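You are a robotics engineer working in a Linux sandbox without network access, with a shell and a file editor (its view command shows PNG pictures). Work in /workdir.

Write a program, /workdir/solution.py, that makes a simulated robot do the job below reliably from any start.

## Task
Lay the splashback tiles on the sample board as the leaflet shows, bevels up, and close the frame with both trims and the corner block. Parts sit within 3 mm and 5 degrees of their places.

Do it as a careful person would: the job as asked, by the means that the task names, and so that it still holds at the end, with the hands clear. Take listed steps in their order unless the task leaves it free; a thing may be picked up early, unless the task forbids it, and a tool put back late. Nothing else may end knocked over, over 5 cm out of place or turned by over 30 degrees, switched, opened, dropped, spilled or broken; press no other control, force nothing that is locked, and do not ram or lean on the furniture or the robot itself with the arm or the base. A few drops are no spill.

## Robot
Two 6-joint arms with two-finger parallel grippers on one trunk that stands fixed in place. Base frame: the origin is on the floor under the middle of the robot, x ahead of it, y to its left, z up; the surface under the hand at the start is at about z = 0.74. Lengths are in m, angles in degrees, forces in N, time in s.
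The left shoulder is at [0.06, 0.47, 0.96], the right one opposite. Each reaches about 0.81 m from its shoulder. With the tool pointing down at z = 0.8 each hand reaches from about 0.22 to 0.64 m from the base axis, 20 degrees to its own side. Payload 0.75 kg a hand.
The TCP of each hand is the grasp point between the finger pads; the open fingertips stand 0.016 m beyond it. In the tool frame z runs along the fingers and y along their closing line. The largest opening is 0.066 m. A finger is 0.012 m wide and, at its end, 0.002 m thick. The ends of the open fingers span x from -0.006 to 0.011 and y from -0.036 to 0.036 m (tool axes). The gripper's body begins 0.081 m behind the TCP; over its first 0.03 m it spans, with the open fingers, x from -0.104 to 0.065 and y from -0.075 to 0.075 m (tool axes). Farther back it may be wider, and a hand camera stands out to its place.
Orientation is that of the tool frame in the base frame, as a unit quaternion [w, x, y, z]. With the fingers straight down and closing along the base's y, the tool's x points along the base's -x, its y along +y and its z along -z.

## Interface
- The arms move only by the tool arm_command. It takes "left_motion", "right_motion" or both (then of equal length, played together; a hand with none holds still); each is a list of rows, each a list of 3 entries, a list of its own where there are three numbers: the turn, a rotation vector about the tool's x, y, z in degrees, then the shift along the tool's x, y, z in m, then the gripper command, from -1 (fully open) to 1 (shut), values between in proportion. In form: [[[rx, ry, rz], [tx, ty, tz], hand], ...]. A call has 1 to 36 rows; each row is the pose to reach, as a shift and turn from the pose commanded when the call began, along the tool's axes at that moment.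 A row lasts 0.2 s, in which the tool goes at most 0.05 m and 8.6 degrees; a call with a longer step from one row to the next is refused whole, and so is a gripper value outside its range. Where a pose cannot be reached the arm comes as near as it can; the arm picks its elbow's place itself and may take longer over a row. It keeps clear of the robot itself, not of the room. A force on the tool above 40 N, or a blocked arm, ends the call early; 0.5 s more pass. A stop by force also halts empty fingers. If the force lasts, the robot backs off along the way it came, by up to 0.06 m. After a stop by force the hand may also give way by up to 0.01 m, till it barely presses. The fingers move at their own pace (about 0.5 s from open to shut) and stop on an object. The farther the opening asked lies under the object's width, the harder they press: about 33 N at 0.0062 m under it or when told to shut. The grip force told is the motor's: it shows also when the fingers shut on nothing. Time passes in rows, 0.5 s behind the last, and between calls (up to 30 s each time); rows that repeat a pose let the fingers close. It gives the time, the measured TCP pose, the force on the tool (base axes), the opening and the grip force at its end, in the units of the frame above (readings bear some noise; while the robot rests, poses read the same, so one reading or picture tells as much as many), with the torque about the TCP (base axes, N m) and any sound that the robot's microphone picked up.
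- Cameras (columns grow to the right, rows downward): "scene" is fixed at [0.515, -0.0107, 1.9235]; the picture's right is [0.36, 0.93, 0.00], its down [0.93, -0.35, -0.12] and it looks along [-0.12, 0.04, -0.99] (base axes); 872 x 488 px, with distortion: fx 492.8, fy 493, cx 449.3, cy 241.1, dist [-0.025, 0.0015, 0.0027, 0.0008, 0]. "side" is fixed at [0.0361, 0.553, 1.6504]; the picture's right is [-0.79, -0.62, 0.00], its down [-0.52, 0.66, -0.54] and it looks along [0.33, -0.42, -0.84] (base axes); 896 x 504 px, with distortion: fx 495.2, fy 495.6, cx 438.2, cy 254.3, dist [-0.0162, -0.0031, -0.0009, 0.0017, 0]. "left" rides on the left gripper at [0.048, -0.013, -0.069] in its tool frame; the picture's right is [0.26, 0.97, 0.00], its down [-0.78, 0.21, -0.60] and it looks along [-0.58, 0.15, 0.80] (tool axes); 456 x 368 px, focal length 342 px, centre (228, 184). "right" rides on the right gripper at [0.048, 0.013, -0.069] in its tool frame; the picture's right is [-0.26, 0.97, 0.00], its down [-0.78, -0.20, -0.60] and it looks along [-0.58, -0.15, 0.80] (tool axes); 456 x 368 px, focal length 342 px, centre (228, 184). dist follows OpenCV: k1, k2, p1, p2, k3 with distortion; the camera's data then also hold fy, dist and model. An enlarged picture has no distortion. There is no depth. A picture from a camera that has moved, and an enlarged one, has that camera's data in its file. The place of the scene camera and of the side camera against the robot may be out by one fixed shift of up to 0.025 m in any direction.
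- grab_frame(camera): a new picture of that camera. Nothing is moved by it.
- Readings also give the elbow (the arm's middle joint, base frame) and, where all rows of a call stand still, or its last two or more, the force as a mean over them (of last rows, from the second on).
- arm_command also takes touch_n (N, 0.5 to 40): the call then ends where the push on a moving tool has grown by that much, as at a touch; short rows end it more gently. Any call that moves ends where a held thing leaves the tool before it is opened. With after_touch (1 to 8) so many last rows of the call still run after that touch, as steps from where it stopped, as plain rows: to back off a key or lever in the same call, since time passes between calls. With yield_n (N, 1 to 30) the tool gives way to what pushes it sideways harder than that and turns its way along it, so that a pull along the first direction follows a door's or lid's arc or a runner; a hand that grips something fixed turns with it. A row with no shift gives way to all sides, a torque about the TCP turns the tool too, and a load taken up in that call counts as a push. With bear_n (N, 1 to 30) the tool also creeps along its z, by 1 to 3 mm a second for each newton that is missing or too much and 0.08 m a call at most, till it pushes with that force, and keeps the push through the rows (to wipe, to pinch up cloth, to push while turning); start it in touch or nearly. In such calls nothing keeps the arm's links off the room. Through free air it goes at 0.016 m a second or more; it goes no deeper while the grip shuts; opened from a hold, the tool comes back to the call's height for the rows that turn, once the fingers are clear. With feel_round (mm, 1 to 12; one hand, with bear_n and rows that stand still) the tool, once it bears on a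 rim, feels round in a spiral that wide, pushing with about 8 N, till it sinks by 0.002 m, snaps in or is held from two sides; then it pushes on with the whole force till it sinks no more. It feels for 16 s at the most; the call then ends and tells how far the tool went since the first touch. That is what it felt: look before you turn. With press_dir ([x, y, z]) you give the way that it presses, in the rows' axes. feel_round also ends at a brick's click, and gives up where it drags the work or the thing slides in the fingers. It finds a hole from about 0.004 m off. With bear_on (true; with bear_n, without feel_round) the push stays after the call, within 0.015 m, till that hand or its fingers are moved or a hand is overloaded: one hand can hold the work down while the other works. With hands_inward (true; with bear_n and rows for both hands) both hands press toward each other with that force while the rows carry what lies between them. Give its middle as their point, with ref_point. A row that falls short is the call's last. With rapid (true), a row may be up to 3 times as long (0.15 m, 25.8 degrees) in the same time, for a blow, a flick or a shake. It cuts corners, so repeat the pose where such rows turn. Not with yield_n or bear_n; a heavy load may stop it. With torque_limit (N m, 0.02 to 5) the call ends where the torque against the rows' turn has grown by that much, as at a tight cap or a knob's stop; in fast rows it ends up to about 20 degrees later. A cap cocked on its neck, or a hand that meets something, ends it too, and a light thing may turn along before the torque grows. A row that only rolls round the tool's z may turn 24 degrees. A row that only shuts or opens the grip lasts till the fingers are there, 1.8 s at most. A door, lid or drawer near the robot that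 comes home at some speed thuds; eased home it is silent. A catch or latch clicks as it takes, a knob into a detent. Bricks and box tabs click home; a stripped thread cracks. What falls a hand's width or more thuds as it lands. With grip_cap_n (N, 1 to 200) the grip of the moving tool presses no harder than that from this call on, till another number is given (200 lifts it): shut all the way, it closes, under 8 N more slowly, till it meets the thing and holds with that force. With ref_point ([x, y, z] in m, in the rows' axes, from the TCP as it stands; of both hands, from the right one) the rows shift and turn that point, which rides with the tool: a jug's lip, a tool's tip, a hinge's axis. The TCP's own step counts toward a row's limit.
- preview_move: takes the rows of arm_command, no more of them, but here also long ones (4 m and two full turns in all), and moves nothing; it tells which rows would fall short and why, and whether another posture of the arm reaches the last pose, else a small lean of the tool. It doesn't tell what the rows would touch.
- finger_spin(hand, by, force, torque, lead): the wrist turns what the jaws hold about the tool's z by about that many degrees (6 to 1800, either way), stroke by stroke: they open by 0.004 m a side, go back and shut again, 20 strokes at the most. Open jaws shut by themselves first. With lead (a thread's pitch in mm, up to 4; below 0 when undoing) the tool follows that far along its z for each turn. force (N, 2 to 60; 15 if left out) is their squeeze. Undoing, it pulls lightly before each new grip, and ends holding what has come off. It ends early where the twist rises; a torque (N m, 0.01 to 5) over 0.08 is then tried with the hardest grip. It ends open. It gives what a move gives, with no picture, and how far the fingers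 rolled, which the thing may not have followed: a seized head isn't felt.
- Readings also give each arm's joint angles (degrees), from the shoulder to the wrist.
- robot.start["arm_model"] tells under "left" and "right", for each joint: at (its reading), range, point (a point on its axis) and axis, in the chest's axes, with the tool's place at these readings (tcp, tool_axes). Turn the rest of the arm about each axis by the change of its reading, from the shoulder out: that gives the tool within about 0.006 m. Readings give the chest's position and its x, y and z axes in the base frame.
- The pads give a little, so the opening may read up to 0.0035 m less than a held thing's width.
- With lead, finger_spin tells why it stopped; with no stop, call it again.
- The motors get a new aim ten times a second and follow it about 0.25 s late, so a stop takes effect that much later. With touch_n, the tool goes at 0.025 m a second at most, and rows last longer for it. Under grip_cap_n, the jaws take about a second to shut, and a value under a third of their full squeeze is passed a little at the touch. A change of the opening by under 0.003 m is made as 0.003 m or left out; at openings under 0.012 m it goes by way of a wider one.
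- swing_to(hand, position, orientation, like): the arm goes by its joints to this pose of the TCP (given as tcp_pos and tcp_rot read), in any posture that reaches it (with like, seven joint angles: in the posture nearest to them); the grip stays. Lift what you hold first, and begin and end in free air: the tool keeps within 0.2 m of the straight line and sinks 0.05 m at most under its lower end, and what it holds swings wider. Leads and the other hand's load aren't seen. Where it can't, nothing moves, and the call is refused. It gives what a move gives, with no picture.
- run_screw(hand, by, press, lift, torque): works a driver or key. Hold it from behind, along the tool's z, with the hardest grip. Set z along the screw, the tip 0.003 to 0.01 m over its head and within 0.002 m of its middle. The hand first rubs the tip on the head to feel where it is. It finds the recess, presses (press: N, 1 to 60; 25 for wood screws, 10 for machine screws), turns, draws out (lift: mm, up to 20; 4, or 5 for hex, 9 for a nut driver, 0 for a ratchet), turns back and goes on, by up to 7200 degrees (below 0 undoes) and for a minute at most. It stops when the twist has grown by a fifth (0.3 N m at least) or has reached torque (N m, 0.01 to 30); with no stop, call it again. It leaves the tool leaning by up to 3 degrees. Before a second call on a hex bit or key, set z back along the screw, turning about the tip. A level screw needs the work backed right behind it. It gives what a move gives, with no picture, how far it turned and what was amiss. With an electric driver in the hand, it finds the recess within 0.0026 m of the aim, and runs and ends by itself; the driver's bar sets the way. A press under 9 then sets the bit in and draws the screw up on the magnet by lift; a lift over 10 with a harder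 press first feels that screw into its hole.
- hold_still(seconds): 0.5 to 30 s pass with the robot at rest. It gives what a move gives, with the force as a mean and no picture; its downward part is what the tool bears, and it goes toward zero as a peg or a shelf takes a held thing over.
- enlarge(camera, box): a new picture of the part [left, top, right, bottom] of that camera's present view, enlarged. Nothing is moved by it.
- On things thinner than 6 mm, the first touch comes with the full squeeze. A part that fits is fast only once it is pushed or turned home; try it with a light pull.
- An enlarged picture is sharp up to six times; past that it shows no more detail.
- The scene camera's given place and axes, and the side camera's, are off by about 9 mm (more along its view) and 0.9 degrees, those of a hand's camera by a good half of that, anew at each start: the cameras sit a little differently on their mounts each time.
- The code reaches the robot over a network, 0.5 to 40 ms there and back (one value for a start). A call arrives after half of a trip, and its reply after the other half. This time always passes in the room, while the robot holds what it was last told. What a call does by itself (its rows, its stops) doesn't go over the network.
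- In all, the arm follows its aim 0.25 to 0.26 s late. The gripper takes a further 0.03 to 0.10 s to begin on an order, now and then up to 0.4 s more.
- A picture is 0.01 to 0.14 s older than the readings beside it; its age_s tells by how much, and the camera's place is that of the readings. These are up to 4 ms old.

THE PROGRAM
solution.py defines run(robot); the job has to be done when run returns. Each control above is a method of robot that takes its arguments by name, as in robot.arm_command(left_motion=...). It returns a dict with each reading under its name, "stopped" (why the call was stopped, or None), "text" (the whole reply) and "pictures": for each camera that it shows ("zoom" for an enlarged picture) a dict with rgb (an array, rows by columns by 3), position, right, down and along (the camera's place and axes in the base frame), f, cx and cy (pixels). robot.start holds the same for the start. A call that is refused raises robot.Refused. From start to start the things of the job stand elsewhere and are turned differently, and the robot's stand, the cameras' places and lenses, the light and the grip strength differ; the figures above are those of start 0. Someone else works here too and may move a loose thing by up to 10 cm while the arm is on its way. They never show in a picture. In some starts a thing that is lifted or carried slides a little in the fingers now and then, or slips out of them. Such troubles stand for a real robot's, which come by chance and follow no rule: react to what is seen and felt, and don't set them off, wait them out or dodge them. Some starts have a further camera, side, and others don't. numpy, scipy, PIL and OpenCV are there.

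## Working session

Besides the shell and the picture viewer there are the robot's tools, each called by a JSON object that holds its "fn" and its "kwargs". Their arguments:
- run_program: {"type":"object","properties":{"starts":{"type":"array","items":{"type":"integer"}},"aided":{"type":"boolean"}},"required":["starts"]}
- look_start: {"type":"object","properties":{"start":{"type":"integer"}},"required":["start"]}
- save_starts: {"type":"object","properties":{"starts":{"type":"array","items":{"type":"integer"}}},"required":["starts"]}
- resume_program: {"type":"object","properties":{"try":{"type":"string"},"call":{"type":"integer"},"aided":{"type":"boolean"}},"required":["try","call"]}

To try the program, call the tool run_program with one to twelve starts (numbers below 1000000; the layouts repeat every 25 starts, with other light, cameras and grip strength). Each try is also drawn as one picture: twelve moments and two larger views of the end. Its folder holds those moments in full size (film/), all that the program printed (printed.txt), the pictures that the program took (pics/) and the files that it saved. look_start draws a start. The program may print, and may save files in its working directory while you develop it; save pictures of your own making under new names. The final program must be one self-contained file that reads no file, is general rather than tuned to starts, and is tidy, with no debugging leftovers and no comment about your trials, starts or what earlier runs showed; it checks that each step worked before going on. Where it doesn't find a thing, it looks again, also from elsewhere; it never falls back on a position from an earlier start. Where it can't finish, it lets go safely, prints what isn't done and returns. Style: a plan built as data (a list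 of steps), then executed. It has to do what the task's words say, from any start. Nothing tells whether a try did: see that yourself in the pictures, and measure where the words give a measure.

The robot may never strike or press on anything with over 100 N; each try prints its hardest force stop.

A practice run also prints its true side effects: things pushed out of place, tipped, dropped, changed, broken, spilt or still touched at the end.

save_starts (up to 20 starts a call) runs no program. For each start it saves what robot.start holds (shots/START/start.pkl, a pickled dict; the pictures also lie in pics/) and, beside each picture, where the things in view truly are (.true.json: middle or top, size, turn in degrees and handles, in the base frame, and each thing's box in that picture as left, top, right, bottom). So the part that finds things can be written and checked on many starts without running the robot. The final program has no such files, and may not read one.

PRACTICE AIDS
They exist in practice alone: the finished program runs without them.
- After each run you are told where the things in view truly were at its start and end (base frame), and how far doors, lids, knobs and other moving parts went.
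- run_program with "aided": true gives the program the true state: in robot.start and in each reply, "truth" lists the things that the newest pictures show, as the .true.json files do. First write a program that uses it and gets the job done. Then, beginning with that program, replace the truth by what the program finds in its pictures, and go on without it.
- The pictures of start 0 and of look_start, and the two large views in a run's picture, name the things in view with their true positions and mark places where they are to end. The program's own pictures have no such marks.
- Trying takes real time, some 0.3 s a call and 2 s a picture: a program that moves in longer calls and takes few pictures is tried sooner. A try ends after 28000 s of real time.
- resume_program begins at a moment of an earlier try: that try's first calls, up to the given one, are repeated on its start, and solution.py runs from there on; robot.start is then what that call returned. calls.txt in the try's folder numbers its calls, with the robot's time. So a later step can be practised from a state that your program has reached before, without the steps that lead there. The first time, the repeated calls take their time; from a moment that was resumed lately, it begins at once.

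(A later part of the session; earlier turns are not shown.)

View /workdir/v/a.jpg

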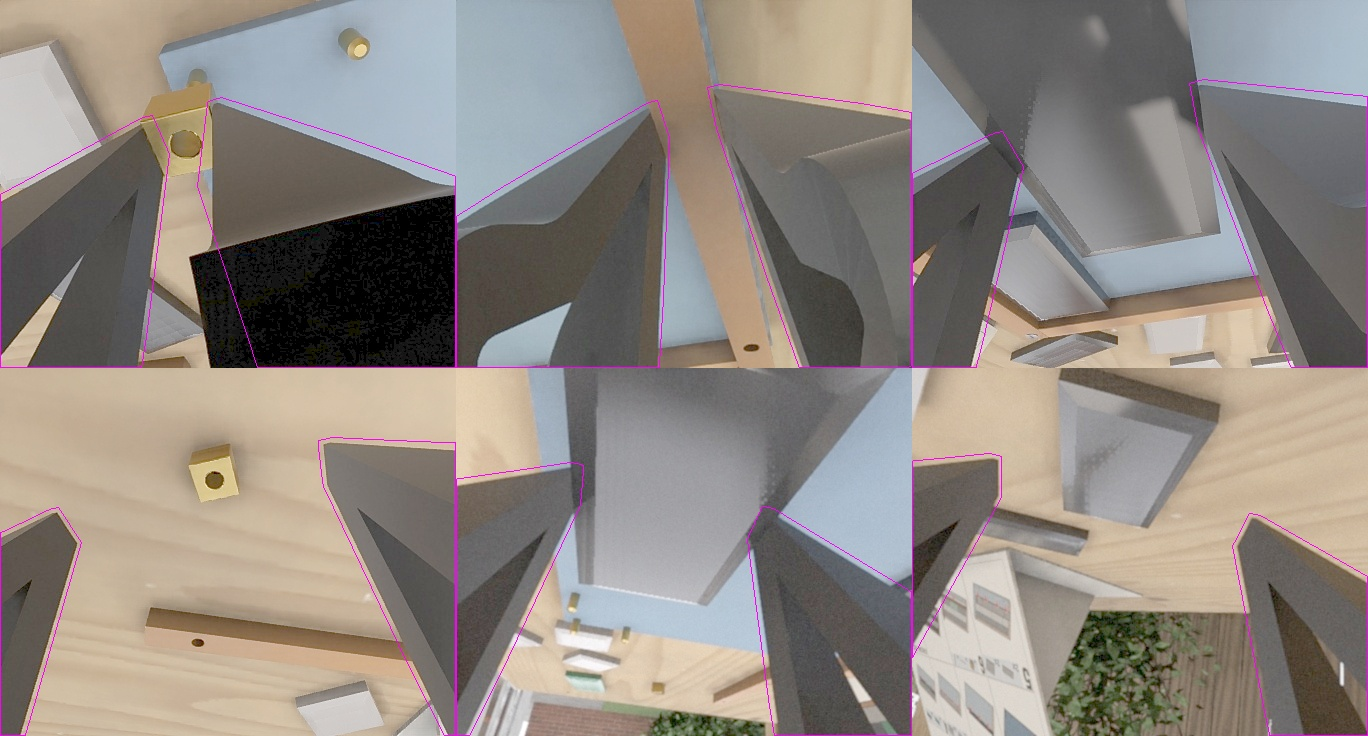

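```bash
cd /workdir && ls && wc -l src/*.py && cat mk.sh && cat src/j_job.py
```

```text
__pycache__
dev_board0.py
devlib.py
e1.py
e2.py
e3.py
e4.py
ed.py
lib0.py
mk.sh
mont.py
mont2.py
pics
runs
shots
show.py
simall.sh
solution.py
src
start0
t1.py
t10.py
t11.py
t12.py
t13.py
t14.py
t15.py
t16.py
t17.py
t18.py
t19.py
t2.py
t20.py
t21.py
t22.py
t23.py
t24.py
t3.py
t4.py
t5.py
t6.py
t7.py
t8.py
t9.py
tr.sh
v
x1.py
x2.py
x3.py
x4.py
x_common.py
x_dev.py
x_pins.py
   94 src/a_base.py
  143 src/b_shapes.py
  222 src/c_fit.py
   72 src/d1_find.py
  230 src/d2_room.py
   72 src/e_fingers.py
   56 src/f_kin.py
  154 src/g_arm.py
  359 src/h_plan.py
  243 src/i_hands.py
  218 src/j_job.py
 1863 total
cd /workdir; cat src/*.py x_dev.py "$@" > solution.py; python3 -m py_compile solution.py


# ---------------------------------------------------------------- the plan

PITCH = 49.5 * MM
# Tiles are aimed a little toward the fixed trims, which leaves the loose trims room.
SNUG = np.array([1.2, 0.7]) * MM


@dataclass(frozen=True)
class Slot:
    """A part's place in the board's frame."""
    kind: str
    x: float
    y: float
    yaw: float
    where: str

    def __str__(self):
        return f"the {self.kind} {self.where}"


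@dataclass(frozen=True)
class Step:
    action: str
    slots: tuple = ()
    aside: float = 0.0


def tile_row(number, *kinds):
    """The slots of a row, from left to right; rows count from the far trim."""
    slots, left = [], 3 * PITCH - SPAN / 2
    for kind in kinds:
        length = PITCH if kind == "half tile" else 2 * PITCH
        slots.append(Slot(kind, (2.5 - number) * PITCH - DEPTH / 2, left - length / 2, 90 * DEG,
                          f"in row {number}, place {len(slots) + 1}"))
        left -= length
    return tuple(slots)


ROWS = (tile_row(1, "black tile", "black tile", "black tile"),
        tile_row(2, "half tile", "grey tile", "grey tile", "half tile"),
        tile_row(3, "black tile", "green tile", "black tile"),
        tile_row(4, "half tile", "grey tile", "grey tile", "half tile"))
FRAME = (Slot("corner block", NEAR_LINE, RIGHT_LINE, 0.0, "on the corner pin"),
         Slot("long trim", NEAR_LINE, -SPAN / 2, 90 * DEG, "on the near pins"),
         Slot("short trim", -DEPTH / 2, RIGHT_LINE, 0.0, "on the right pins"))
SLOTS = sum(ROWS, ()) + FRAME

# The pins leave no room to bring the last row's right half tile in last: it goes in early and a
# little aside, and the check of the row pushes it home.
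PLAN = [Step("prepare"),
        *(step for row in ROWS[:3] for step in (*(Step("lay", (slot,)) for slot in row), Step("check", row))),
        Step("lay", ROWS[3][:1]),
        Step("lay", ROWS[3][3:], aside=-3.7 * MM),
        Step("lay", ROWS[3][1:2]),
        Step("lay", ROWS[3][2:3]),
        Step("check", sum(ROWS, ())),
        *(Step("pin", (slot,)) for slot in FRAME),
        Step("check", SLOTS)]


# ---------------------------------------------------------------- doing it

class Job:
    """Each action works from what the room is known to hold, so it can be begun again after trouble."""

    def __init__(self, robot):
        self.room = Room(robot)
        self.hands = Hands(robot, self.room)
        self.planner = self.hands.planner

    def place(self, slot, offset=(0, 0)):
        return self.room.board.pose @ flat(slot.x + offset[0], slot.y + offset[1], SLAB, slot.yaw)

    def misfit(self, part, pose):
        """How far each corner lies from where this pose would have it, in the board's axes."""
        pose = min((pose @ turned for turned in part.shape.turns), key=lambda p: -p[:3, 0] @ part.pose[:3, 0])
        return (apply(part.pose, part.shape.corners) - apply(pose, part.shape.corners)) @ self.room.board.pose[:3, :3]

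    def fills(self, part, slot, tolerance):
        misfit = self.misfit(part, self.place(slot))
        return part.kind == slot.kind and np.linalg.norm(misfit.mean(0)) < tolerance and np.abs(misfit).max() < 7 * MM

    def unfinished(self, slots):
        return [slot for slot in slots if not any(self.fills(part, slot, 3 * MM) for part in self.room.parts)]

    def survey(self, part=None):
        """Takes the arms out of the way and looks at the whole table, or at a part and, if it is there, the board."""
        for arm in self.hands.arms:
            self.hands.park(arm)
        if part is None:
            return self.room.survey()
        points = apply(part.pose, part.shape.corners)
        if self.room.support(part.place) > TABLE_Z:
            return self.room.survey(np.vstack([points, [self.place(slot)[:3, 3] for slot in SLOTS]]))
        return self.room.survey(np.vstack([points - 0.03, points + 0.03]))

    def candidates(self, slot):
        """The parts that are free to go into the slot, the nearest first."""
        def free():
            return [part for part in self.room.parts if part.kind == slot.kind
                    and not any(self.fills(part, other, 6 * MM) for other in SLOTS if other != slot)]

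        if self.room.stale or not free():
            self.survey()
        if not free():
            raise Trouble(f"no {slot.kind} is seen")
        parts = sorted(free(), key=lambda part: np.linalg.norm(part.place - self.place(slot)[:3, 3]))
        return parts[:1] if self.room.support(parts[0].place) > TABLE_Z else parts

    def fetch(self, parts, spots):
        """Carries one of the parts on its way, or drags one to where it can be taken."""
        carry = self.planner.carry(parts, spots)
        if carry:
            self.hands.carry(carry)
            return self.survey(carry.part)
        strokes = {part: self.planner.drag(part, spots) for part in parts}
        stroke = cheapest(filter(None, strokes.values()))
        if stroke is None:
            raise Trouble(f"no {parts[0].kind} can be reached")
        part = next(part for part in parts if strokes[part] is stroke)
        self.hands.inspect(stroke.arm, part, stroke.start[:3, :3])
        stroke = self.planner.drag(part, spots) or stroke
        self.hands.bear_on(stroke)
        part.pose = shifted(part.pose, stroke.shift)
        return self.survey(part)

    def prepare(self, step):
        self.survey()
        for arm in self.hands.arms[::-1]:
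            if not arm.calibrated:
                self.hands.calibrate(arm)

    def lay(self, step):
        """Brings a tile near its slot and pushes it home; tells whether anything had to be moved."""
        slot, = step.slots
        goal, nudges = self.place(slot, SNUG + (0, step.aside)), 0
        for moves in range(20):
            tile, *_ = tiles = self.candidates(slot)
            misfit = self.misfit(tile, goal) / MM
            off = np.abs(misfit.mean(0)[:2])
            near = np.abs(misfit).max() < 4.5 and self.room.rests(tile)
            if near and (nudges == 4 or (misfit[:, :2] > (-1.6, -1.1)).all() and misfit[:, 1].max() < 1.7):
                return moves > 0
            push = self.planner.push(tile, goal, 0.4 * MM * nudges) if off.min() < 15 and off.max() < 115 else None
            if push:
                self.hands.push(tile, *push)
                self.survey(tile)
                nudges += near
            elif near:
                return moves > 0
            else:
                self.fetch(tiles, self.planner.staging(tile, goal))
        raise Trouble(f"{slot} does not go home")

    def pin(self, step):
        """Sets a trim or the block on its pins and presses it down, which tells whether it is seated."""
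        slot, = step.slots
        for _ in range(10):
            part, = self.candidates(slot)
            if np.abs(self.misfit(part, self.place(slot))).max() > 2.5 * MM:
                self.fetch([part], [Spot(0, self.place(slot), pinned=True)])
                continue
            heights = []
            for hole in part.shape.holes:
                stroke = self.planner.press(part, [(1 - share, share * hole) for share in (0.85, 0.6, 0.3, 0)], 0 * UP)
                if stroke is None:
                    raise Trouble(f"{slot} cannot be pressed")
                heights.append(self.hands.bear_on(stroke))
            if max(heights) < 2.2 * MM:
                return True
            part.pose = shifted(part.pose, UP * max(np.mean(heights), 3 * MM))
        raise Trouble(f"{slot} does not go down")

    def check(self, step):
        """Looks at the whole table from above, and puts right what is amiss in these slots."""
        for _ in range(3):
            self.survey()
            amiss = [self.lay(Step("lay", (slot,))) for slot in step.slots if slot not in FRAME]
            amiss += [self.pin(Step("pin", (slot,))) for slot in self.unfinished(step.slots) if slot in FRAME]
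            if not any(amiss):
                break

    def let_go(self):
        """Sets down whatever is still held, on a free place if it can, and takes the hands away."""
        for arm in self.hands.arms:
            if arm.busy and arm.calibrated:
                try:
                    self.hands.travel(arm, arm.tool)
                    arm.swing(arm.aim)
                    if arm.load:
                        self.hands.check_load(arm)
                        self.hands.put_aside(arm)
                except Trouble as trouble:
                    print(f"While letting go: {trouble}.")
                arm.load = None
            self.hands.park(arm)
        self.room.stale = True

    def do(self, step):
        """Does a step, beginning it again from a new look after trouble; tells whether that worked."""
        for _ in range(6):
            try:
                getattr(self, step.action)(step)
                return True
            except Trouble as trouble:
                print(f"Trouble: {trouble}.")
                self.let_go()
        return False


def run(robot):
    job = Job(robot)
    all(job.do(step) for step in PLAN)
    job.let_go()
    left = job.unfinished(SLOTS) if job.room.board else SLOTS
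    print("Not done: " + "; ".join(map(str, left)) + "." if left else "All tiles are laid and the frame is closed.")
```

```bash
cd /workdir && cat src/i_hands.py
```

```text
# ---------------------------------------------------------------- what the hands do

NEARBY = spread(0.8, 0.01, 0.01, 0.8)
HELD = np.array([6 * MM, 1.5 * MM, 3 * MM, 1 * DEG, 4 * DEG, 1.5 * DEG])
ASKEW = spread(6, 5, 6, 5)
# Spin against the arm's heading, and tilt, of the views by which an arm learns its errors.
CALIBRATION = np.array([(0, 10), (70, 6), (140, -22), (-30, 25), (-85, 12)]) * DEG
PRESS_FORCE, FLOOR_FRICTION = 10.0, 0.5
HOVER = 15.5 * MM
PIN_SEARCH = np.array([(0, 0), (0, 0), (1.3, 0), (0, 1.3), (-1.3, 0), (0, -1.3), (0, 0)]) * MM


def park_joints(side):
    sign = np.sign(SHOULDERS[side][1])
    return joints_for(side, frame(rot_z(-sign * 90 * DEG) @ DOWN, (0.08, 0.2 * sign, 1.02)))


def level_miss(pose, goal, points):
    """How far, seen from above, the worst of these points lies from where the goal would have it."""
    return np.linalg.norm((apply(pose, points) - apply(goal, points))[:, :2], axis=1).max()


class Hands:
    """Moves one arm at a time while the other waits out of the scene camera's view."""

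    def __init__(self, robot, room):
        self.robot, self.room = robot, room
        self.arms = [Arm(robot, side) for side in SHOULDERS]
        self.planner = Planner(room, self.arms)

    def outline(self, arm, opening=None):
        """Points of the hand and its load, in the tool frame."""
        points = hand_points(arm.width if opening is None else opening)
        return points if arm.load is None else np.vstack([points, apply(inverse(arm.grip), arm.load.shape.corners)])

    def hoisted(self, pose, points):
        return shifted(pose, UP * max(self.room.ceiling - apply(pose, points)[:, 2].min(), 0))

    def travel(self, arm, pose, opening=None):
        """Rises clear of all things and goes to the pose, or to above it where it lies lower."""
        for other in self.arms:
            if other is not arm:
                self.park(other)
        arm.busy, points = True, np.vstack([self.outline(arm), self.outline(arm, opening)])
        start = self.hoisted(arm.tool, points)
        rise = arm.line(arm.tool, start, 0.08) if start[2, 3] > arm.tool[2, 3] + 6 * MM else []
        if rise and opening not in (None, arm.opening):
            arm.follow(rise)
            rise = []
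        goal = arm.joints_at(self.hoisted(pose, points))
        arm.follow(rise + self.planner.route(arm, arm.joints_at(start), goal, points), opening)

    def park(self, arm):
        if arm.busy:
            arm.busy = False
            if arm.calibrated:
                self.travel(arm, arm.tool_at(park_joints(arm.side)), OPEN)
            arm.swing(park_joints(arm.side))
            arm.busy = False

    def picture(self, arm):
        return View(self.robot.grab_frame(camera=arm.side)["pictures"][arm.side])

    def look(self, arm, part=None, guesses=(), rough=False):
        """Corrects the arm's errors from its camera, and finds the part from the best (pose, doubt) guess."""
        view = self.picture(arm)
        hide_fingers(view, arm.mount, arm.width)
        expected = camera, covariance, _ = arm.expected_camera(view)
        start = align_roughly(view, camera, self.room.things) if rough else camera
        self.room.mask(view, start)
        results = []
        for pose, doubt in guesses or [(None, None)]:
            others = [Thing(t.kind, t.pose) for t in self.room.things if t is not part]
            twins = [Thing(part.kind, pose)] if part else []
            doubts = {**dict.fromkeys(others[1:], NEARBY), **dict.fromkeys(twins, doubt)}
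            found = fit([view], camera, covariance, others + twins, doubts,
                        (20, 12, 8, 4, 2, 2) if rough else (14, 8, 4, 2, 2), start)
            present = [thing for thing in others if not found.refutes(thing)]
            if all(map(found.confirms, twins)) and found.share(*present, *twins) > 0.6:
                merit = sum(found.matched[twin].sum() for twin in twins) * (0.85 if doubt is ASKEW else 1)
                results.append((merit, found, twins))
                if found.share(*twins) > 0.85:
                    break
        if not results:
            return False
        _, found, twins = max(results, key=lambda result: result[0])
        arm.learn(expected, found)
        if part:
            part.pose = arm.tool @ arm.mount @ inverse(found.camera) @ twins[0].pose if part is arm.load \
                else twins[0].pose
        return True

    def inspect(self, arm, part, rotation):
        """Finds a part from close by: lying flat if the picture allows it, else askew."""
        self.travel(arm, self.planner.lookout(arm, rotation, part.place), OPEN)
        level = flat(*part.place[:2], self.room.support(part.place), yaw_of(part.pose))
        guesses = [(pose, LYING) for pose in near_misses(level, part.shape)]
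        guesses.insert(len(guesses) if self.room.rests(part) else 0, (part.pose, ASKEW))
        if not self.look(arm, part, guesses):
            raise Trouble(f"the {part.kind} is not where it should be")

    def calibrate(self, arm):
        """Finds the camera's place on the hand, then the arm's errors from views of known things."""
        shoulder, board = SHOULDERS[arm.side], self.room.board.pose
        corner = apply(board, np.clip(apply(inverse(board), shoulder), (-0.17, -0.27, 0), (-0.03, -0.03, 0)))
        sights = sorted((p.place for p in self.room.parts), key=lambda p: np.linalg.norm(p - (corner + shoulder) / 2))
        fitting = learnt = 0
        for (spin, tilt), sight in zip(itertools.cycle(CALIBRATION), [corner] * 2 + sights[:2] + [corner] + sights):
            rotation = rot_z(np.arctan2(*(sight - shoulder)[1::-1]) + spin) @ rot_y(-tilt) @ DOWN
            self.travel(arm, self.planner.lookout(arm, rotation, sight, 0.12 if learnt else 0.2), OPEN)
            if fitting < 0.7:
                shots = []
                for opening in (OPEN / 2, OPEN):
                    arm.set_fingers(opening)
                    shots.append((self.picture(arm), arm.width))
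                arm.mount, fitting = fit_mount(shots, camera_mount(arm.side))
            learnt += fitting >= 0.7 and self.look(arm, rough=True)
            if learnt == len(CALIBRATION):
                arm.calibrated = True
                return
        raise Trouble(f"the {arm.side} arm cannot be calibrated")

    def check_load(self, arm):
        if not -5 * MM < arm.width - arm.load.shape.size[1] < 2 * MM:
            raise Trouble(f"the {arm.load.kind} is not held")

    def take(self, arm, part, grip):
        width, tool = part.shape.size[1], part.pose @ grip
        self.travel(arm, tool, width + GRASP_ROOM)
        arm.settle(shifted(tool, UP * (arm.tool - tool)[2, 3]), lambda pose: level_miss(pose, tool, [TIP]) < 2.5 * MM)
        arm.glide(tool)
        arm.settle(tool, lambda pose: abs(pose - tool)[2, 3] < 1.2 * MM, 2)
        if (arm.tool - tool)[2, 3] > 3 * MM:
            raise Trouble(f"the fingers do not get down round the {part.kind}")
        arm.set_fingers(width - 9 * MM)
        miss = (part.place - (arm.tool @ inverse(grip))[:3, 3]) @ arm.tool[:3, :3]
        arm.load, arm.grip = part, grip @ frame(None, -miss * (1, 0, 1))
        self.check_load(arm)

    def look_at_load(self, arm, closely=False):
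        """Finds how the load lies in the fingers; a trim's ends are seen better by the scene camera."""
        part, held = arm.load, arm.tool @ inverse(arm.grip)
        self.check_load(arm)
        slips = [flat(slide * MM, 0, 0) for slide in (0, -6, 6, -12, 12)] + [frame(rot_y(a * DEG)) for a in (-10, 10)]
        if not self.look(arm, part, [(held @ slip, HELD) for slip in slips]):
            raise Trouble(f"the {part.kind} does not lie well in the fingers")
        if closely and len(part.shape.holes) > 1:
            self.room.refine(part, arm_hulls(arm))
        arm.grip = inverse(part.pose) @ arm.tool

    def choose(self, arm, spots):
        """The best of the spots for the load as it is held, and the load's pose there."""
        _, spot, pose = self.planner.hold(arm, arm.load, arm.grip, spots)
        if spot is None:
            raise Trouble(f"the {arm.load.kind} cannot be set down as it is held")
        return spot, pose

    def lower(self, arm, height):
        """Brings the load straight down until its middle would be at this height."""
        arm.glide(shifted(arm.tool, UP * (height - (arm.tool @ inverse(arm.grip))[2, 3])), 0.03, free=False)
        arm.load.pose = arm.tool @ inverse(arm.grip)

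    def release(self, arm):
        part, arm.load = arm.load, None
        arm.set_fingers(part.shape.size[1] + RELEASE_ROOM)
        part.pose = flat(*part.place[:2], self.room.support(part.place), yaw_of(part.pose))

    def put(self, arm, spots):
        """Lets the load down on one of the spots, and lets go only if it has met nothing on the way."""
        part = arm.load
        marks = [(x, 0, 0) for x in part.shape.holes] or part.shape.corners
        spot, pose = self.choose(arm, spots)
        for offset in PIN_SEARCH if spot.pinned else np.zeros((2, 2)):
            self.travel(arm, pose @ arm.grip)
            self.look_at_load(arm)
            spot, pose = self.choose(arm, spots)
            if level_miss(part.pose, pose, marks) > 0.02:
                self.travel(arm, pose @ arm.grip)
                self.look_at_load(arm)
            hover = shifted(pose, np.r_[offset, HOVER])
            arm.glide(hover @ arm.grip)
            if spot.pinned:
                self.look_at_load(arm, closely=True)
            arm.settle(hover @ arm.grip, lambda tool: level_miss(tool @ inverse(arm.grip), hover, marks)
                       < (0.7 if spot.pinned else 1.5) * MM, 6)
            self.lower(arm, pose[2, 3] + (PIN_RELEASE if spot.pinned else -2 * MM))
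            if spot.pinned:
                self.look_at_load(arm)
            if apply(part.pose, marks)[:, 2].max() - pose[2, 3] < (9 if spot.pinned else 4.5) * MM:
                return self.release(arm)
        raise Trouble(f"the {part.kind} does not go down")

    def put_aside(self, arm):
        """Sets the load down on a free place, without a look at it."""
        _, pose = self.choose(arm, list(itertools.islice(self.planner.free_spots(arm.load), 60)))
        self.travel(arm, pose @ arm.grip)
        self.lower(arm, pose[2, 3])
        self.release(arm)

    def carry(self, plan):
        arm, part, planned = plan.arm, plan.part, plan.pose
        part.pose = planned
        self.inspect(arm, part, (part.pose @ plan.grip)[:3, :3])
        if level_miss(part.pose, planned, part.shape.corners) < 4 * MM:
            self.take(arm, part, plan.grip)
            self.put(arm, plan.spots)

    def poise(self, arm, start):
        """Brings the shut fingertips over the start of a stroke, after a look from there."""
        self.travel(arm, start, OPEN)
        self.look(arm)
        arm.set_fingers(0.0)
        arm.settle(shifted(start, UP * (arm.tool - start)[2, 3]), lambda pose: level_miss(pose, start, [TIP]) < 2 * MM)

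    def push(self, tile, stroke, ahead, expected):
        """Pushes a tile by its side, stopping short at first because the joints move in jerks."""
        arm, start, end = stroke.arm, stroke.start, shifted(stroke.start, stroke.shift)
        self.poise(arm, start)
        arm.glide(start)
        arm.settle(start, lambda pose: np.linalg.norm(apply(pose, TIP) - apply(start, TIP)) < 1.5 * MM, 2)
        if (arm.tool - start)[2, 3] > 3.5 * MM:
            raise Trouble(f"the fingers do not get down beside the {tile.kind}")
        arm.glide(shifted(end, -ahead * 0.8 * MM), 0.025, free=False)
        arm.settle(end, lambda pose: (apply(end, TIP) - apply(pose, TIP)) @ ahead < 0.35 * MM, 3)
        arm.glide(shifted(arm.tool, UP * 0.03 - ahead * 3 * MM), 0.08)
        tile.pose = expected

    def bear_on(self, stroke):
        """Presses the shut fingertips on a part's top and draws them along, if the stroke has a shift."""
        arm, start = stroke.arm, shifted(stroke.start, -UP * 1.5 * MM)
        self.poise(arm, start)
        arm.glide(shifted(start, UP * 4 * MM))
        down = -UP * PRESS_FORCE
        along = down + unit(stroke.shift) * PRESS_FORCE * FLOOR_FRICTION
        path = arm.line(start, shifted(start, stroke.shift), 0.035)
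        arm.follow([arm.loaded(arm.joints_at(start), force) for force in (down / 3, down * 2 / 3, down, down, along)]
                   + [arm.loaded(q, along) for q in path], free=False)
        height = (arm.tool - stroke.start)[2, 3]
        arm.follow([arm.loaded(arm.q, force) for force in (down, down / 2)]
                   + arm.line(arm.tool, shifted(arm.tool, UP * 0.03), 0.05))
        return height
```

```bash
cd /workdir && cat src/a_base.py src/b_shapes.py src/c_fit.py
```

```text
"""Lays the splashback sample: four rows of tiles, then the corner block and both trims."""
import itertools
from dataclasses import dataclass
from functools import cached_property

import cv2
import numpy as np
from scipy.linalg import block_diag
from scipy.spatial.transform import Rotation

MM = 1e-3
DEG = np.pi / 180
TABLE_Z = 0.74
UP = np.array([0.0, 0.0, 1.0])


# ---------------------------------------------------------------- geometry

def turn(vector):
    return cv2.Rodrigues(np.asarray(vector, float))[0]


def turn_vector(rotation):
    return Rotation.from_matrix(rotation).as_rotvec()


def rot_x(a):
    c, s = np.cos(a), np.sin(a)
    return np.array([[1, 0, 0], [0, c, -s], [0, s, c]])


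def rot_y(a):
    c, s = np.cos(a), np.sin(a)
    return np.array([[c, 0, s], [0, 1, 0], [-s, 0, c]])


def rot_z(a):
    c, s = np.cos(a), np.sin(a)
    return np.array([[c, -s, 0], [s, c, 0], [0, 0, 1]])


def frame(rotation=None, place=(0, 0, 0)):
    pose = np.eye(4)
    if rotation is not None:
        pose[:3, :3] = rotation
    pose[:3, 3] = place
    return pose


def flat(x, y, z, yaw=0.0):
    return frame(rot_z(yaw), (x, y, z))


def inverse(pose):
    return frame(pose[:3, :3].T, -pose[:3, :3].T @ pose[:3, 3])


def apply(pose, points):
    return np.asarray(points) @ pose[:3, :3].T + pose[:3, 3]


def shifted(pose, shift):
    return frame(pose[:3, :3], pose[:3, 3] + shift)


def nudged(pose, step):
    """The pose moved by step: a shift, then a turn about its own origin, both in outer axes."""
    return frame(turn(step[3:]) @ pose[:3, :3], pose[:3, 3] + step[:3])


def difference(pose, origin):
    """The step that nudges origin to pose."""
    return np.r_[pose[:3, 3] - origin[:3, 3], turn_vector(pose[:3, :3] @ origin[:3, :3].T)]


def yaw_of(pose):
    return np.arctan2(pose[1, 0], pose[0, 0])


def wrap(angle, period=2 * np.pi):
    return (angle + period / 2) % period - period / 2


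def unit(vector):
    return vector / (np.linalg.norm(vector, axis=-1, keepdims=True) + 1e-12)


def heading(angle):
    return np.array([np.cos(angle), np.sin(angle), 0.0])


def spread(shift, height, tilt, yaw):
    """Standard deviations of a step, from millimetres and degrees."""
    return np.array([shift * MM, shift * MM, height * MM, tilt * DEG, tilt * DEG, yaw * DEG])


# ---------------------------------------------------------------- the things of the job

# Tints as log(red / green), log(green / blue) under white light.
TINTS = {"wood": (0.20, 0.36), "neutral": (0.0, -0.02), "green": (-0.75, 0.30),
         "blue": (-0.28, -0.22), "oak": (0.34, 0.37), "brass": (0.20, 0.75)}


class Prism:
    """An upright convex solid whose top edge may be bevelled; stations line its sides."""

    def __init__(self, corners, bottom, top, tint, bevel=(0.0, 0.0), pitch=3 * MM):
        corners = np.asarray(corners, float)
        sides = np.roll(corners, -1, 0) - corners
        width, drop = bevel
        self.corners, self.bottom, self.top, self.tint = corners, bottom, top, tint
        normals, offsets = [UP, -UP], [top, -bottom]
        points, along, outward = [], [], []
        for corner, side in zip(corners, sides):
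            length = np.linalg.norm(side)
            tangent = np.r_[side / length, 0.0]
            out = np.cross(tangent, UP)
            start = np.r_[corner, 0.0]
            normals.append(out)
            offsets.append(out @ start)
            if width:
                slope = unit(out * drop + UP * width)
                normals.append(slope)
                offsets.append(slope @ (start + UP * (top - drop)))
            margin = min(length / 2, max(width, 1.5 * MM))
            for t in np.linspace(margin, length - margin, 1 + int((length - 2 * margin) / pitch)):
                foot = start + tangent * t
                crease = foot - out * width + UP * top if width else np.full(3, np.nan)
                points.append([foot + UP * bottom, foot + UP * (top - drop), crease])
                along.append(tangent)
                outward.append(out)
        self.normals, self.offsets = np.array(normals), np.array(offsets)
        self.points, self.along, self.outward = map(np.array, (points, along, outward))
        self.middle = np.r_[corners.mean(0), (bottom + top) / 2]
        self.radius = np.linalg.norm(np.r_[corners[0], top] - self.middle)

    def depth(self, points):
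        """How far each point lies inside; negative outside."""
        return (self.offsets - points @ self.normals.T).min(-1)


def rectangle(x, y, length, width):
    return np.array([(-1, -1), (1, -1), (1, 1), (-1, 1)]) * (length / 2, width / 2) + (x, y)


def circle(x, y, radius, sides=8):
    angles = (np.arange(sides) + 0.5) * 2 * np.pi / sides
    return np.c_[np.cos(angles), np.sin(angles)] * radius / np.cos(np.pi / sides) + (x, y)


@dataclass(eq=False)
class Shape:
    """A thing's solids in its own frame: origin under its middle, x along its length."""
    solids: list
    size: tuple
    holes: tuple = ()

    @property
    def period(self):
        return np.pi if self.size[0] > 1.5 * self.size[1] else np.pi / 2

    @property
    def turns(self):
        return [flat(0, 0, 0, yaw) for yaw in np.arange(0, 6.2, self.period)]

    @property
    def corners(self):
        return np.c_[self.solids[0].corners, np.zeros(4)]

    @cached_property
    def sole(self):
        """Points all over its underside, closer together than a pin is wide."""
        xs, ys = (np.linspace(-side / 2, side / 2, int(side / (4 * MM)) + 2) for side in self.size[:2])
        return np.array(list(itertools.product(xs, ys, [4 * MM])))


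def tile_shape(length, tint):
    size = (length, TILE_WIDTH, TILE_HEIGHT)
    return Shape([Prism(rectangle(0, 0, *size[:2]), 0, TILE_HEIGHT, tint, BEVEL)], size)


def trim_shape(length, tint, holes):
    solids = [Prism(rectangle(0, 0, length, TRIM_WIDTH), 0, TRIM_HEIGHT, tint)]
    solids += [Prism(circle(x, 0, HOLE_RADIUS), TRIM_HEIGHT, TRIM_HEIGHT + 0.05 * MM, "hole")
               for x in holes]
    return Shape(solids, (length, TRIM_WIDTH, TRIM_HEIGHT), holes)


def board_shape():
    """Origin: on the table under the inner corner of the two fixed trims; x away, y left."""
    w, top = TRIM_WIDTH, SLAB + 13.1 * MM

    def box(near, far, right, left):
        return np.array([(near, right), (far, right), (far, left), (near, left)]) * MM

    solids = [Prism(box(-216.9, 15.9, -315.5, 15.9), 0, SLAB, "blue"),
              Prism(box(0.2, 15.8, -313.4, 15.8), SLAB, top, "oak"),
              Prism(box(-214.6, -0.8, 0.2, 15.8), SLAB, top, "oak")]
    solids += [Prism(circle(x, y, PIN_RADIUS), SLAB, SLAB + PIN_HEIGHT, "brass", PIN_TIP)
               for x, y in PINS]
    solids += [Prism(circle(x, y, SCREW_RADIUS), top, top + 0.5 * MM, "neutral") for x, y in SCREWS]
    return Shape(solids, (DEPTH + 2 * w, SPAN + 2 * w, top))


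TILE_LENGTH, TILE_WIDTH, TILE_HEIGHT = 98.6 * MM, 49.15 * MM, 9.5 * MM
BEVEL = (6 * MM, 2.3 * MM)
TRIM_WIDTH, TRIM_HEIGHT, HOLE_RADIUS = 16 * MM, 13.4 * MM, 3.5 * MM
DEPTH, SPAN, SLAB = 199 * MM, 297.8 * MM, 11.6 * MM
PIN_RADIUS, PIN_HEIGHT, PIN_TIP = 2.9 * MM, 12 * MM, (1.3 * MM, 1.5 * MM)
LONG_HOLE, SHORT_HOLE = 110 * MM, 70 * MM
SCREW_RADIUS = 4 * MM
NEAR_LINE, RIGHT_LINE = -DEPTH - TRIM_WIDTH / 2, -SPAN - TRIM_WIDTH / 2
PINS = [(NEAR_LINE, RIGHT_LINE)] + [(NEAR_LINE, -SPAN / 2 + s * LONG_HOLE) for s in (-1, 1)] \
    + [(-DEPTH / 2 + s * SHORT_HOLE, RIGHT_LINE) for s in (-1, 1)]
SCREWS = np.array([(8, 8), (8, -148.9), (8, -297.8), (-199, 8)]) * MM
SHAPES = {"black tile": tile_shape(TILE_LENGTH, "neutral"),
          "grey tile": tile_shape(TILE_LENGTH, "neutral"),
          "green tile": tile_shape(TILE_LENGTH, "green"),
          "half tile": tile_shape(TILE_WIDTH, "neutral"),
          "long trim": trim_shape(296.5 * MM, "oak", (-LONG_HOLE, LONG_HOLE)),
          "short trim": trim_shape(197.4 * MM, "oak", (-SHORT_HOLE, SHORT_HOLE)),
          "corner block": trim_shape(TRIM_WIDTH, "brass", (0.0,)),
          "board": board_shape()}


@dataclass(eq=False)
class Thing:
    kind: str
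    pose: np.ndarray

    @property
    def shape(self):
        return SHAPES[self.kind]

    @property
    def place(self):
        return self.pose[:3, 3]


# ---------------------------------------------------------------- fitting models to pictures

class View:
    """An undistorted picture; masks are convex pixel outlines of whatever hides the work."""

    def __init__(self, picture):
        self.rgb = picture["rgb"].astype(np.float32)
        self.f, self.centre = picture["f"], np.array([picture["cx"], picture["cy"]]) - 0.5
        axes = np.array([picture[name] for name in ("right", "down", "along")], float).T
        self.given = frame(Rotation.from_matrix(axes).as_matrix(), picture["position"])
        self.clear = np.ones(self.rgb.shape[:2], np.uint8)

    def project(self, camera, points):
        local = (points - camera[:3, 3]) @ camera[:3, :3]
        return self.centre + self.f * local[..., :2] / np.maximum(local[..., 2:], 1e-3)

    def rays(self, camera, pixels):
        local = np.c_[(pixels - self.centre) / self.f, np.ones(len(pixels))]
        return unit(local @ camera[:3, :3].T)

    def hide(self, camera, points):
        outline = cv2.convexHull(np.clip(self.project(camera, points), -2e4, 2e4).astype(np.int32))
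        cv2.fillConvexPoly(self.clear, outline, 0)

    def sample(self, pixels, image=None):
        """Values of the image at pixels (rows by columns by 2); zero outside it."""
        image = self.rgb if image is None else image
        return cv2.remap(image, pixels.astype(np.float32), None, cv2.INTER_LINEAR)

    def shows(self, pixels):
        if pixels.size == 0:
            return np.zeros(pixels.shape[:-1], bool)
        pixels = np.nan_to_num(pixels, nan=-9.0)
        return self.sample(pixels.reshape(-1, 1, 2), self.clear).reshape(pixels.shape[:-1]) > 0


def tint_of(rgb):
    logs = np.log(rgb + 6.0)
    return logs[..., :2] - logs[..., 1:]


def cast(eye, rays, things, inset=0.0):
    """Distance to the first solid along each ray, and that solid's tint."""
    distance = np.full(len(rays), np.inf)
    tints = np.tile(TINTS["wood"], (len(rays), 1))
    for thing in things:
        origin = (eye - thing.place) @ thing.pose[:3, :3]
        local = rays @ thing.pose[:3, :3]
        for solid in thing.shape.solids:
            if solid.tint == "hole":
                continue
            to_middle = solid.middle - origin
            near = np.flatnonzero(to_middle @ to_middle - (local @ to_middle) ** 2 < solid.radius ** 2)
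            rate = local[near] @ solid.normals.T
            at = (solid.offsets - inset - solid.normals @ origin) / np.where(rate == 0, 1e-12, rate)
            enter = np.where(rate < 0, at, -np.inf).max(1)
            leave = np.where(rate >= 0, at, np.inf).min(1)
            hit = (enter < leave) & (enter > 0) & (enter < distance[near])
            distance[near[hit]] = enter[hit]
            tints[near[hit]] = TINTS[solid.tint]
    return distance, tints


@dataclass
class Edges:
    """Model points, each with the pixel and the normal of the picture edge found for it."""
    view: View
    owner: np.ndarray
    end: np.ndarray
    local: np.ndarray
    pixel: np.ndarray
    normal: np.ndarray
    weight: np.ndarray


def find_edges(view, camera, things, reach):
    """Seeks every visible side of the things within reach pixels of where it is expected.

    A side shows up to three parallel lines (foot, shoulder, top of the bevel), which are sought
    together, and only where the tint changes across them as the model says it should.
    """
    solids = [(i, thing, solid) for i, thing in enumerate(things) for solid in thing.shape.solids]
    owner = np.concatenate([np.full(len(s.points), i) for i, _, s in solids])
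    end = np.concatenate([np.abs(s.outward[:, 0]) > 0.5 for _, _, s in solids])
    local = np.concatenate([s.points for _, _, s in solids])
    points = np.concatenate([apply(t.pose, s.points) for _, t, s in solids])
    along = np.concatenate([s.along @ t.pose[:3, :3].T for _, t, s in solids])
    inside = np.concatenate([np.tile(TINTS.get(s.tint, (np.nan, np.nan)), (len(s.points), 1))
                             for _, _, s in solids])
    eye = camera[:3, 3]
    pixels = view.project(camera, points)
    keep = view.shows(pixels[:, 1]) & ((points[:, 1] - eye) @ camera[:3, 2] > 0.03)
    owner, end, local, points, along, inside, pixels = (
        a[keep] for a in (owner, end, local, points, along, inside, pixels))
    rays = np.nan_to_num(points - eye).reshape(-1, 3)
    first, _ = cast(eye, unit(rays), things, 0.3 * MM)
    seen = (first > np.linalg.norm(rays, axis=1)).reshape(-1, 3) & ~np.isnan(points[..., 0])
    keep = seen[:, 1]
    owner, end, local, points, along, inside, pixels, seen = (
        a[keep] for a in (owner, end, local, points, along, inside, pixels, seen))
    pixel = pixels[:, 1]
    if len(pixel) == 0:
        return Edges(view, owner, end, local[:, 1], pixel, pixel, np.zeros(0))
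    tangent = unit(view.project(camera, points[:, 1] + along * MM) - pixel)
    normal = np.c_[-tangent[:, 1], tangent[:, 0]]
    lines = np.where(seen, np.nan_to_num(((pixels - pixel[:, None]) * normal[:, None]).sum(-1)), 0)
    seen &= np.abs(lines) < 30
    lines = np.where(seen, lines, 0)
    outer = np.maximum(lines[:, 0], 0) + 2.5
    _, outside = cast(eye, view.rays(camera, pixel + normal * outer[:, None]), things)

    pad = int(np.abs(lines).max()) + 6
    steps = np.arange(-reach - pad, reach + pad + 0.1, 0.5)
    track = pixel[:, None] + normal[:, None] * steps[None, :, None]
    profile = sum(view.sample(track + t * tangent[:, None]) for t in (-1.5, -0.5, 0.5, 1.5)) / 4
    free = view.sample(track, view.clear.astype(np.float32))
    slope = np.zeros(track.shape[:2], np.float32)
    slope[:, 2:-2] = np.linalg.norm(profile[:, 4:] - profile[:, :-4], axis=-1)
    slope = cv2.GaussianBlur(slope, (5, 1), 1.0) / (profile.mean((1, 2))[:, None] + 30)
    strength = np.sqrt(slope + 0.02) - np.sqrt(0.02)
    shifts = np.arange(-reach, reach + 0.1, 0.5)
    rows = np.tile(np.arange(len(pixel))[:, None], (1, len(shifts)))

    def at(image, offset):
        return view.sample(np.dstack([(shifts + offset[:, None] - steps[0]) * 2, rows]), image)

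    score = sum(at(strength, lines[:, k]) * seen[:, k:k + 1] for k in range(3))
    within, beyond = at(profile, np.full(len(pixel), -2.0)), at(profile, outer)
    step = np.nan_to_num(outside - inside)
    size = np.linalg.norm(step, axis=1)[:, None]
    change = tint_of(beyond) - tint_of(within)
    share = (change * step[:, None]).sum(-1) / (size ** 2 + 1e-9)
    agreement = np.where(size > 0.1, np.clip((share - 0.15) / 0.4, 0, 1), 0.5)
    darker = np.log((beyond.sum(-1) + 20) / (within.sum(-1) + 20))
    agreement = np.where(np.isnan(inside[:, :1]), np.clip(darker / 0.4, 0, 1), agreement)
    score *= agreement * (at(free, np.full(len(pixel), -3.0)) > 0.99) * (at(free, outer + 1) > 0.99)
    best = np.argmax(score * np.exp(-0.5 * (shifts / reach) ** 2), 1)
    index = np.arange(len(best))
    left, peak, right = (score[index, np.clip(best + k, 0, len(shifts) - 1)] for k in (-1, 0, 1))
    fine = 0.5 * (left - right) / np.minimum(left - 2 * peak + right, -1e-6)
    shift = shifts[best] + 0.5 * np.clip(fine, -1, 1)
    weight = np.clip((peak - 0.08) / 0.3, 0, 1) * (best > 0) * (best < len(shifts) - 1)
    return Edges(view, owner, end, local[:, 1], pixel + normal * shift[:, None], normal, weight)


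@dataclass
class Fit:
    """For each thing, the stations in sight and those that lie on an edge: [long sides, ends]."""
    camera: np.ndarray
    covariance: np.ndarray
    stations: dict
    matched: dict

    def share(self, *things):
        """The part of the things' visible outlines that lies on edges of the picture."""
        return sum(self.matched[t].sum() for t in things) / max(sum(self.stations[t].sum() for t in things), 1)

    def confirms(self, thing):
        stations, matched = self.stations[thing], self.matched[thing]
        return matched.sum() >= 10 and self.share(thing) > 0.6 and (matched >= 0.5 * stations - 1).all()

    def refutes(self, thing):
        return self.stations[thing].sum() >= 20 and self.share(thing) < 0.35


def fit(views, camera, covariance, things, doubts, reaches=(8, 4, 2), start=None):
    """Adjusts the camera, and the things that have a doubt (in their own axes), to the views' edges."""
    free = [thing for thing in things if thing in doubts]
    priors = [camera] + [thing.pose for thing in free]
    axes = [block_diag(t.pose[:3, :3], t.pose[:3, :3]) / doubts[t] for t in free]
    information = block_diag(np.linalg.inv(covariance), *(a @ a.T for a in axes))
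    column = np.array([6 + 6 * free.index(t) if t in free else -1 for t in things])
    camera = camera if start is None else start
    for reach in reaches:
        found = [find_edges(view, camera, things, reach) for view in views]
        for scale in (reach, reach / 2, reach / 3, reach / 3):
            now = [camera] + [thing.pose for thing in free]
            matrix = information.copy()
            pull = -information @ np.concatenate([difference(a, b) for a, b in zip(now, priors)])
            poses = np.array([thing.pose for thing in things])
            stations, matched = np.zeros((2, len(things), 2))
            for edges in found:
                view, owner = edges.view, edges.owner
                arm = np.einsum("nij,nj->ni", poses[owner, :3, :3], edges.local)
                points = arm + poses[owner, :3, 3]
                seen = (points - camera[:3, 3]) @ camera[:3, :3]
                miss = ((view.project(camera, points) - edges.pixel) * edges.normal).sum(1)
                rate = np.c_[edges.normal, -(edges.normal * seen[:, :2]).sum(1) / seen[:, 2]]
                rate = rate * view.f / seen[:, 2:] @ camera[:3, :3].T
                jacobian = np.zeros((len(miss), len(pull)))
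                jacobian[:, :6] = -np.c_[rate, np.cross(points - camera[:3, 3], rate)]
                moving = np.flatnonzero(column[owner] >= 0)
                jacobian[moving[:, None], column[owner[moving], None] + np.arange(6)] = \
                    np.c_[rate, np.cross(arm, rate)][moving]
                weight = edges.weight / (1 + (miss / scale) ** 2) ** 2 / max(scale, 1.0) ** 2
                matrix += jacobian.T @ (jacobian * weight[:, None])
                pull -= jacobian.T @ (weight * miss)
                side = (owner, edges.end.astype(int))
                np.add.at(stations, side, 1)
                np.add.at(matched, side, (edges.weight > 0.15) & (np.abs(miss) < 1.2))
            step = np.linalg.solve(matrix, pull).reshape(-1, 6)
            camera = nudged(camera, step[0])
            for thing, own in zip(free, step[1:]):
                thing.pose = nudged(thing.pose, own)
    return Fit(camera, np.linalg.inv(matrix)[:6, :6], dict(zip(things, stations)), dict(zip(things, matched)))


def align_roughly(view, camera, things, step=5, margin=14):
    """The camera, turned so that the tints of the model lie best on those of the picture."""
    height, width = (n // step for n in view.clear.shape)
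    columns, rows = (np.arange(-margin, n + margin) * step + (step - 1) / 2 for n in (width, height))
    pixels = np.dstack(np.meshgrid(columns, rows))
    _, tints = cast(camera[:3, 3], view.rays(camera, pixels.reshape(-1, 2)), things)
    model = cv2.GaussianBlur(np.float32(tints.reshape(pixels.shape)), (0, 0), 1.0)
    inner = pixels[margin:-margin, margin:-margin]
    seen = tint_of(view.sample(inner, cv2.blur(view.rgb, (step, step))))
    score = cv2.matchTemplate(model, seen, cv2.TM_CCOEFF_NORMED, mask=np.float32(view.shows(inner)))
    row, column = np.unravel_index(np.argmax(np.nan_to_num(score, nan=-1, posinf=-1, neginf=-1)), score.shape)
    right, down = (np.array([column, row]) - margin) * step / view.f * 0.9
    return camera @ frame(turn([-down, right, 0]))
```

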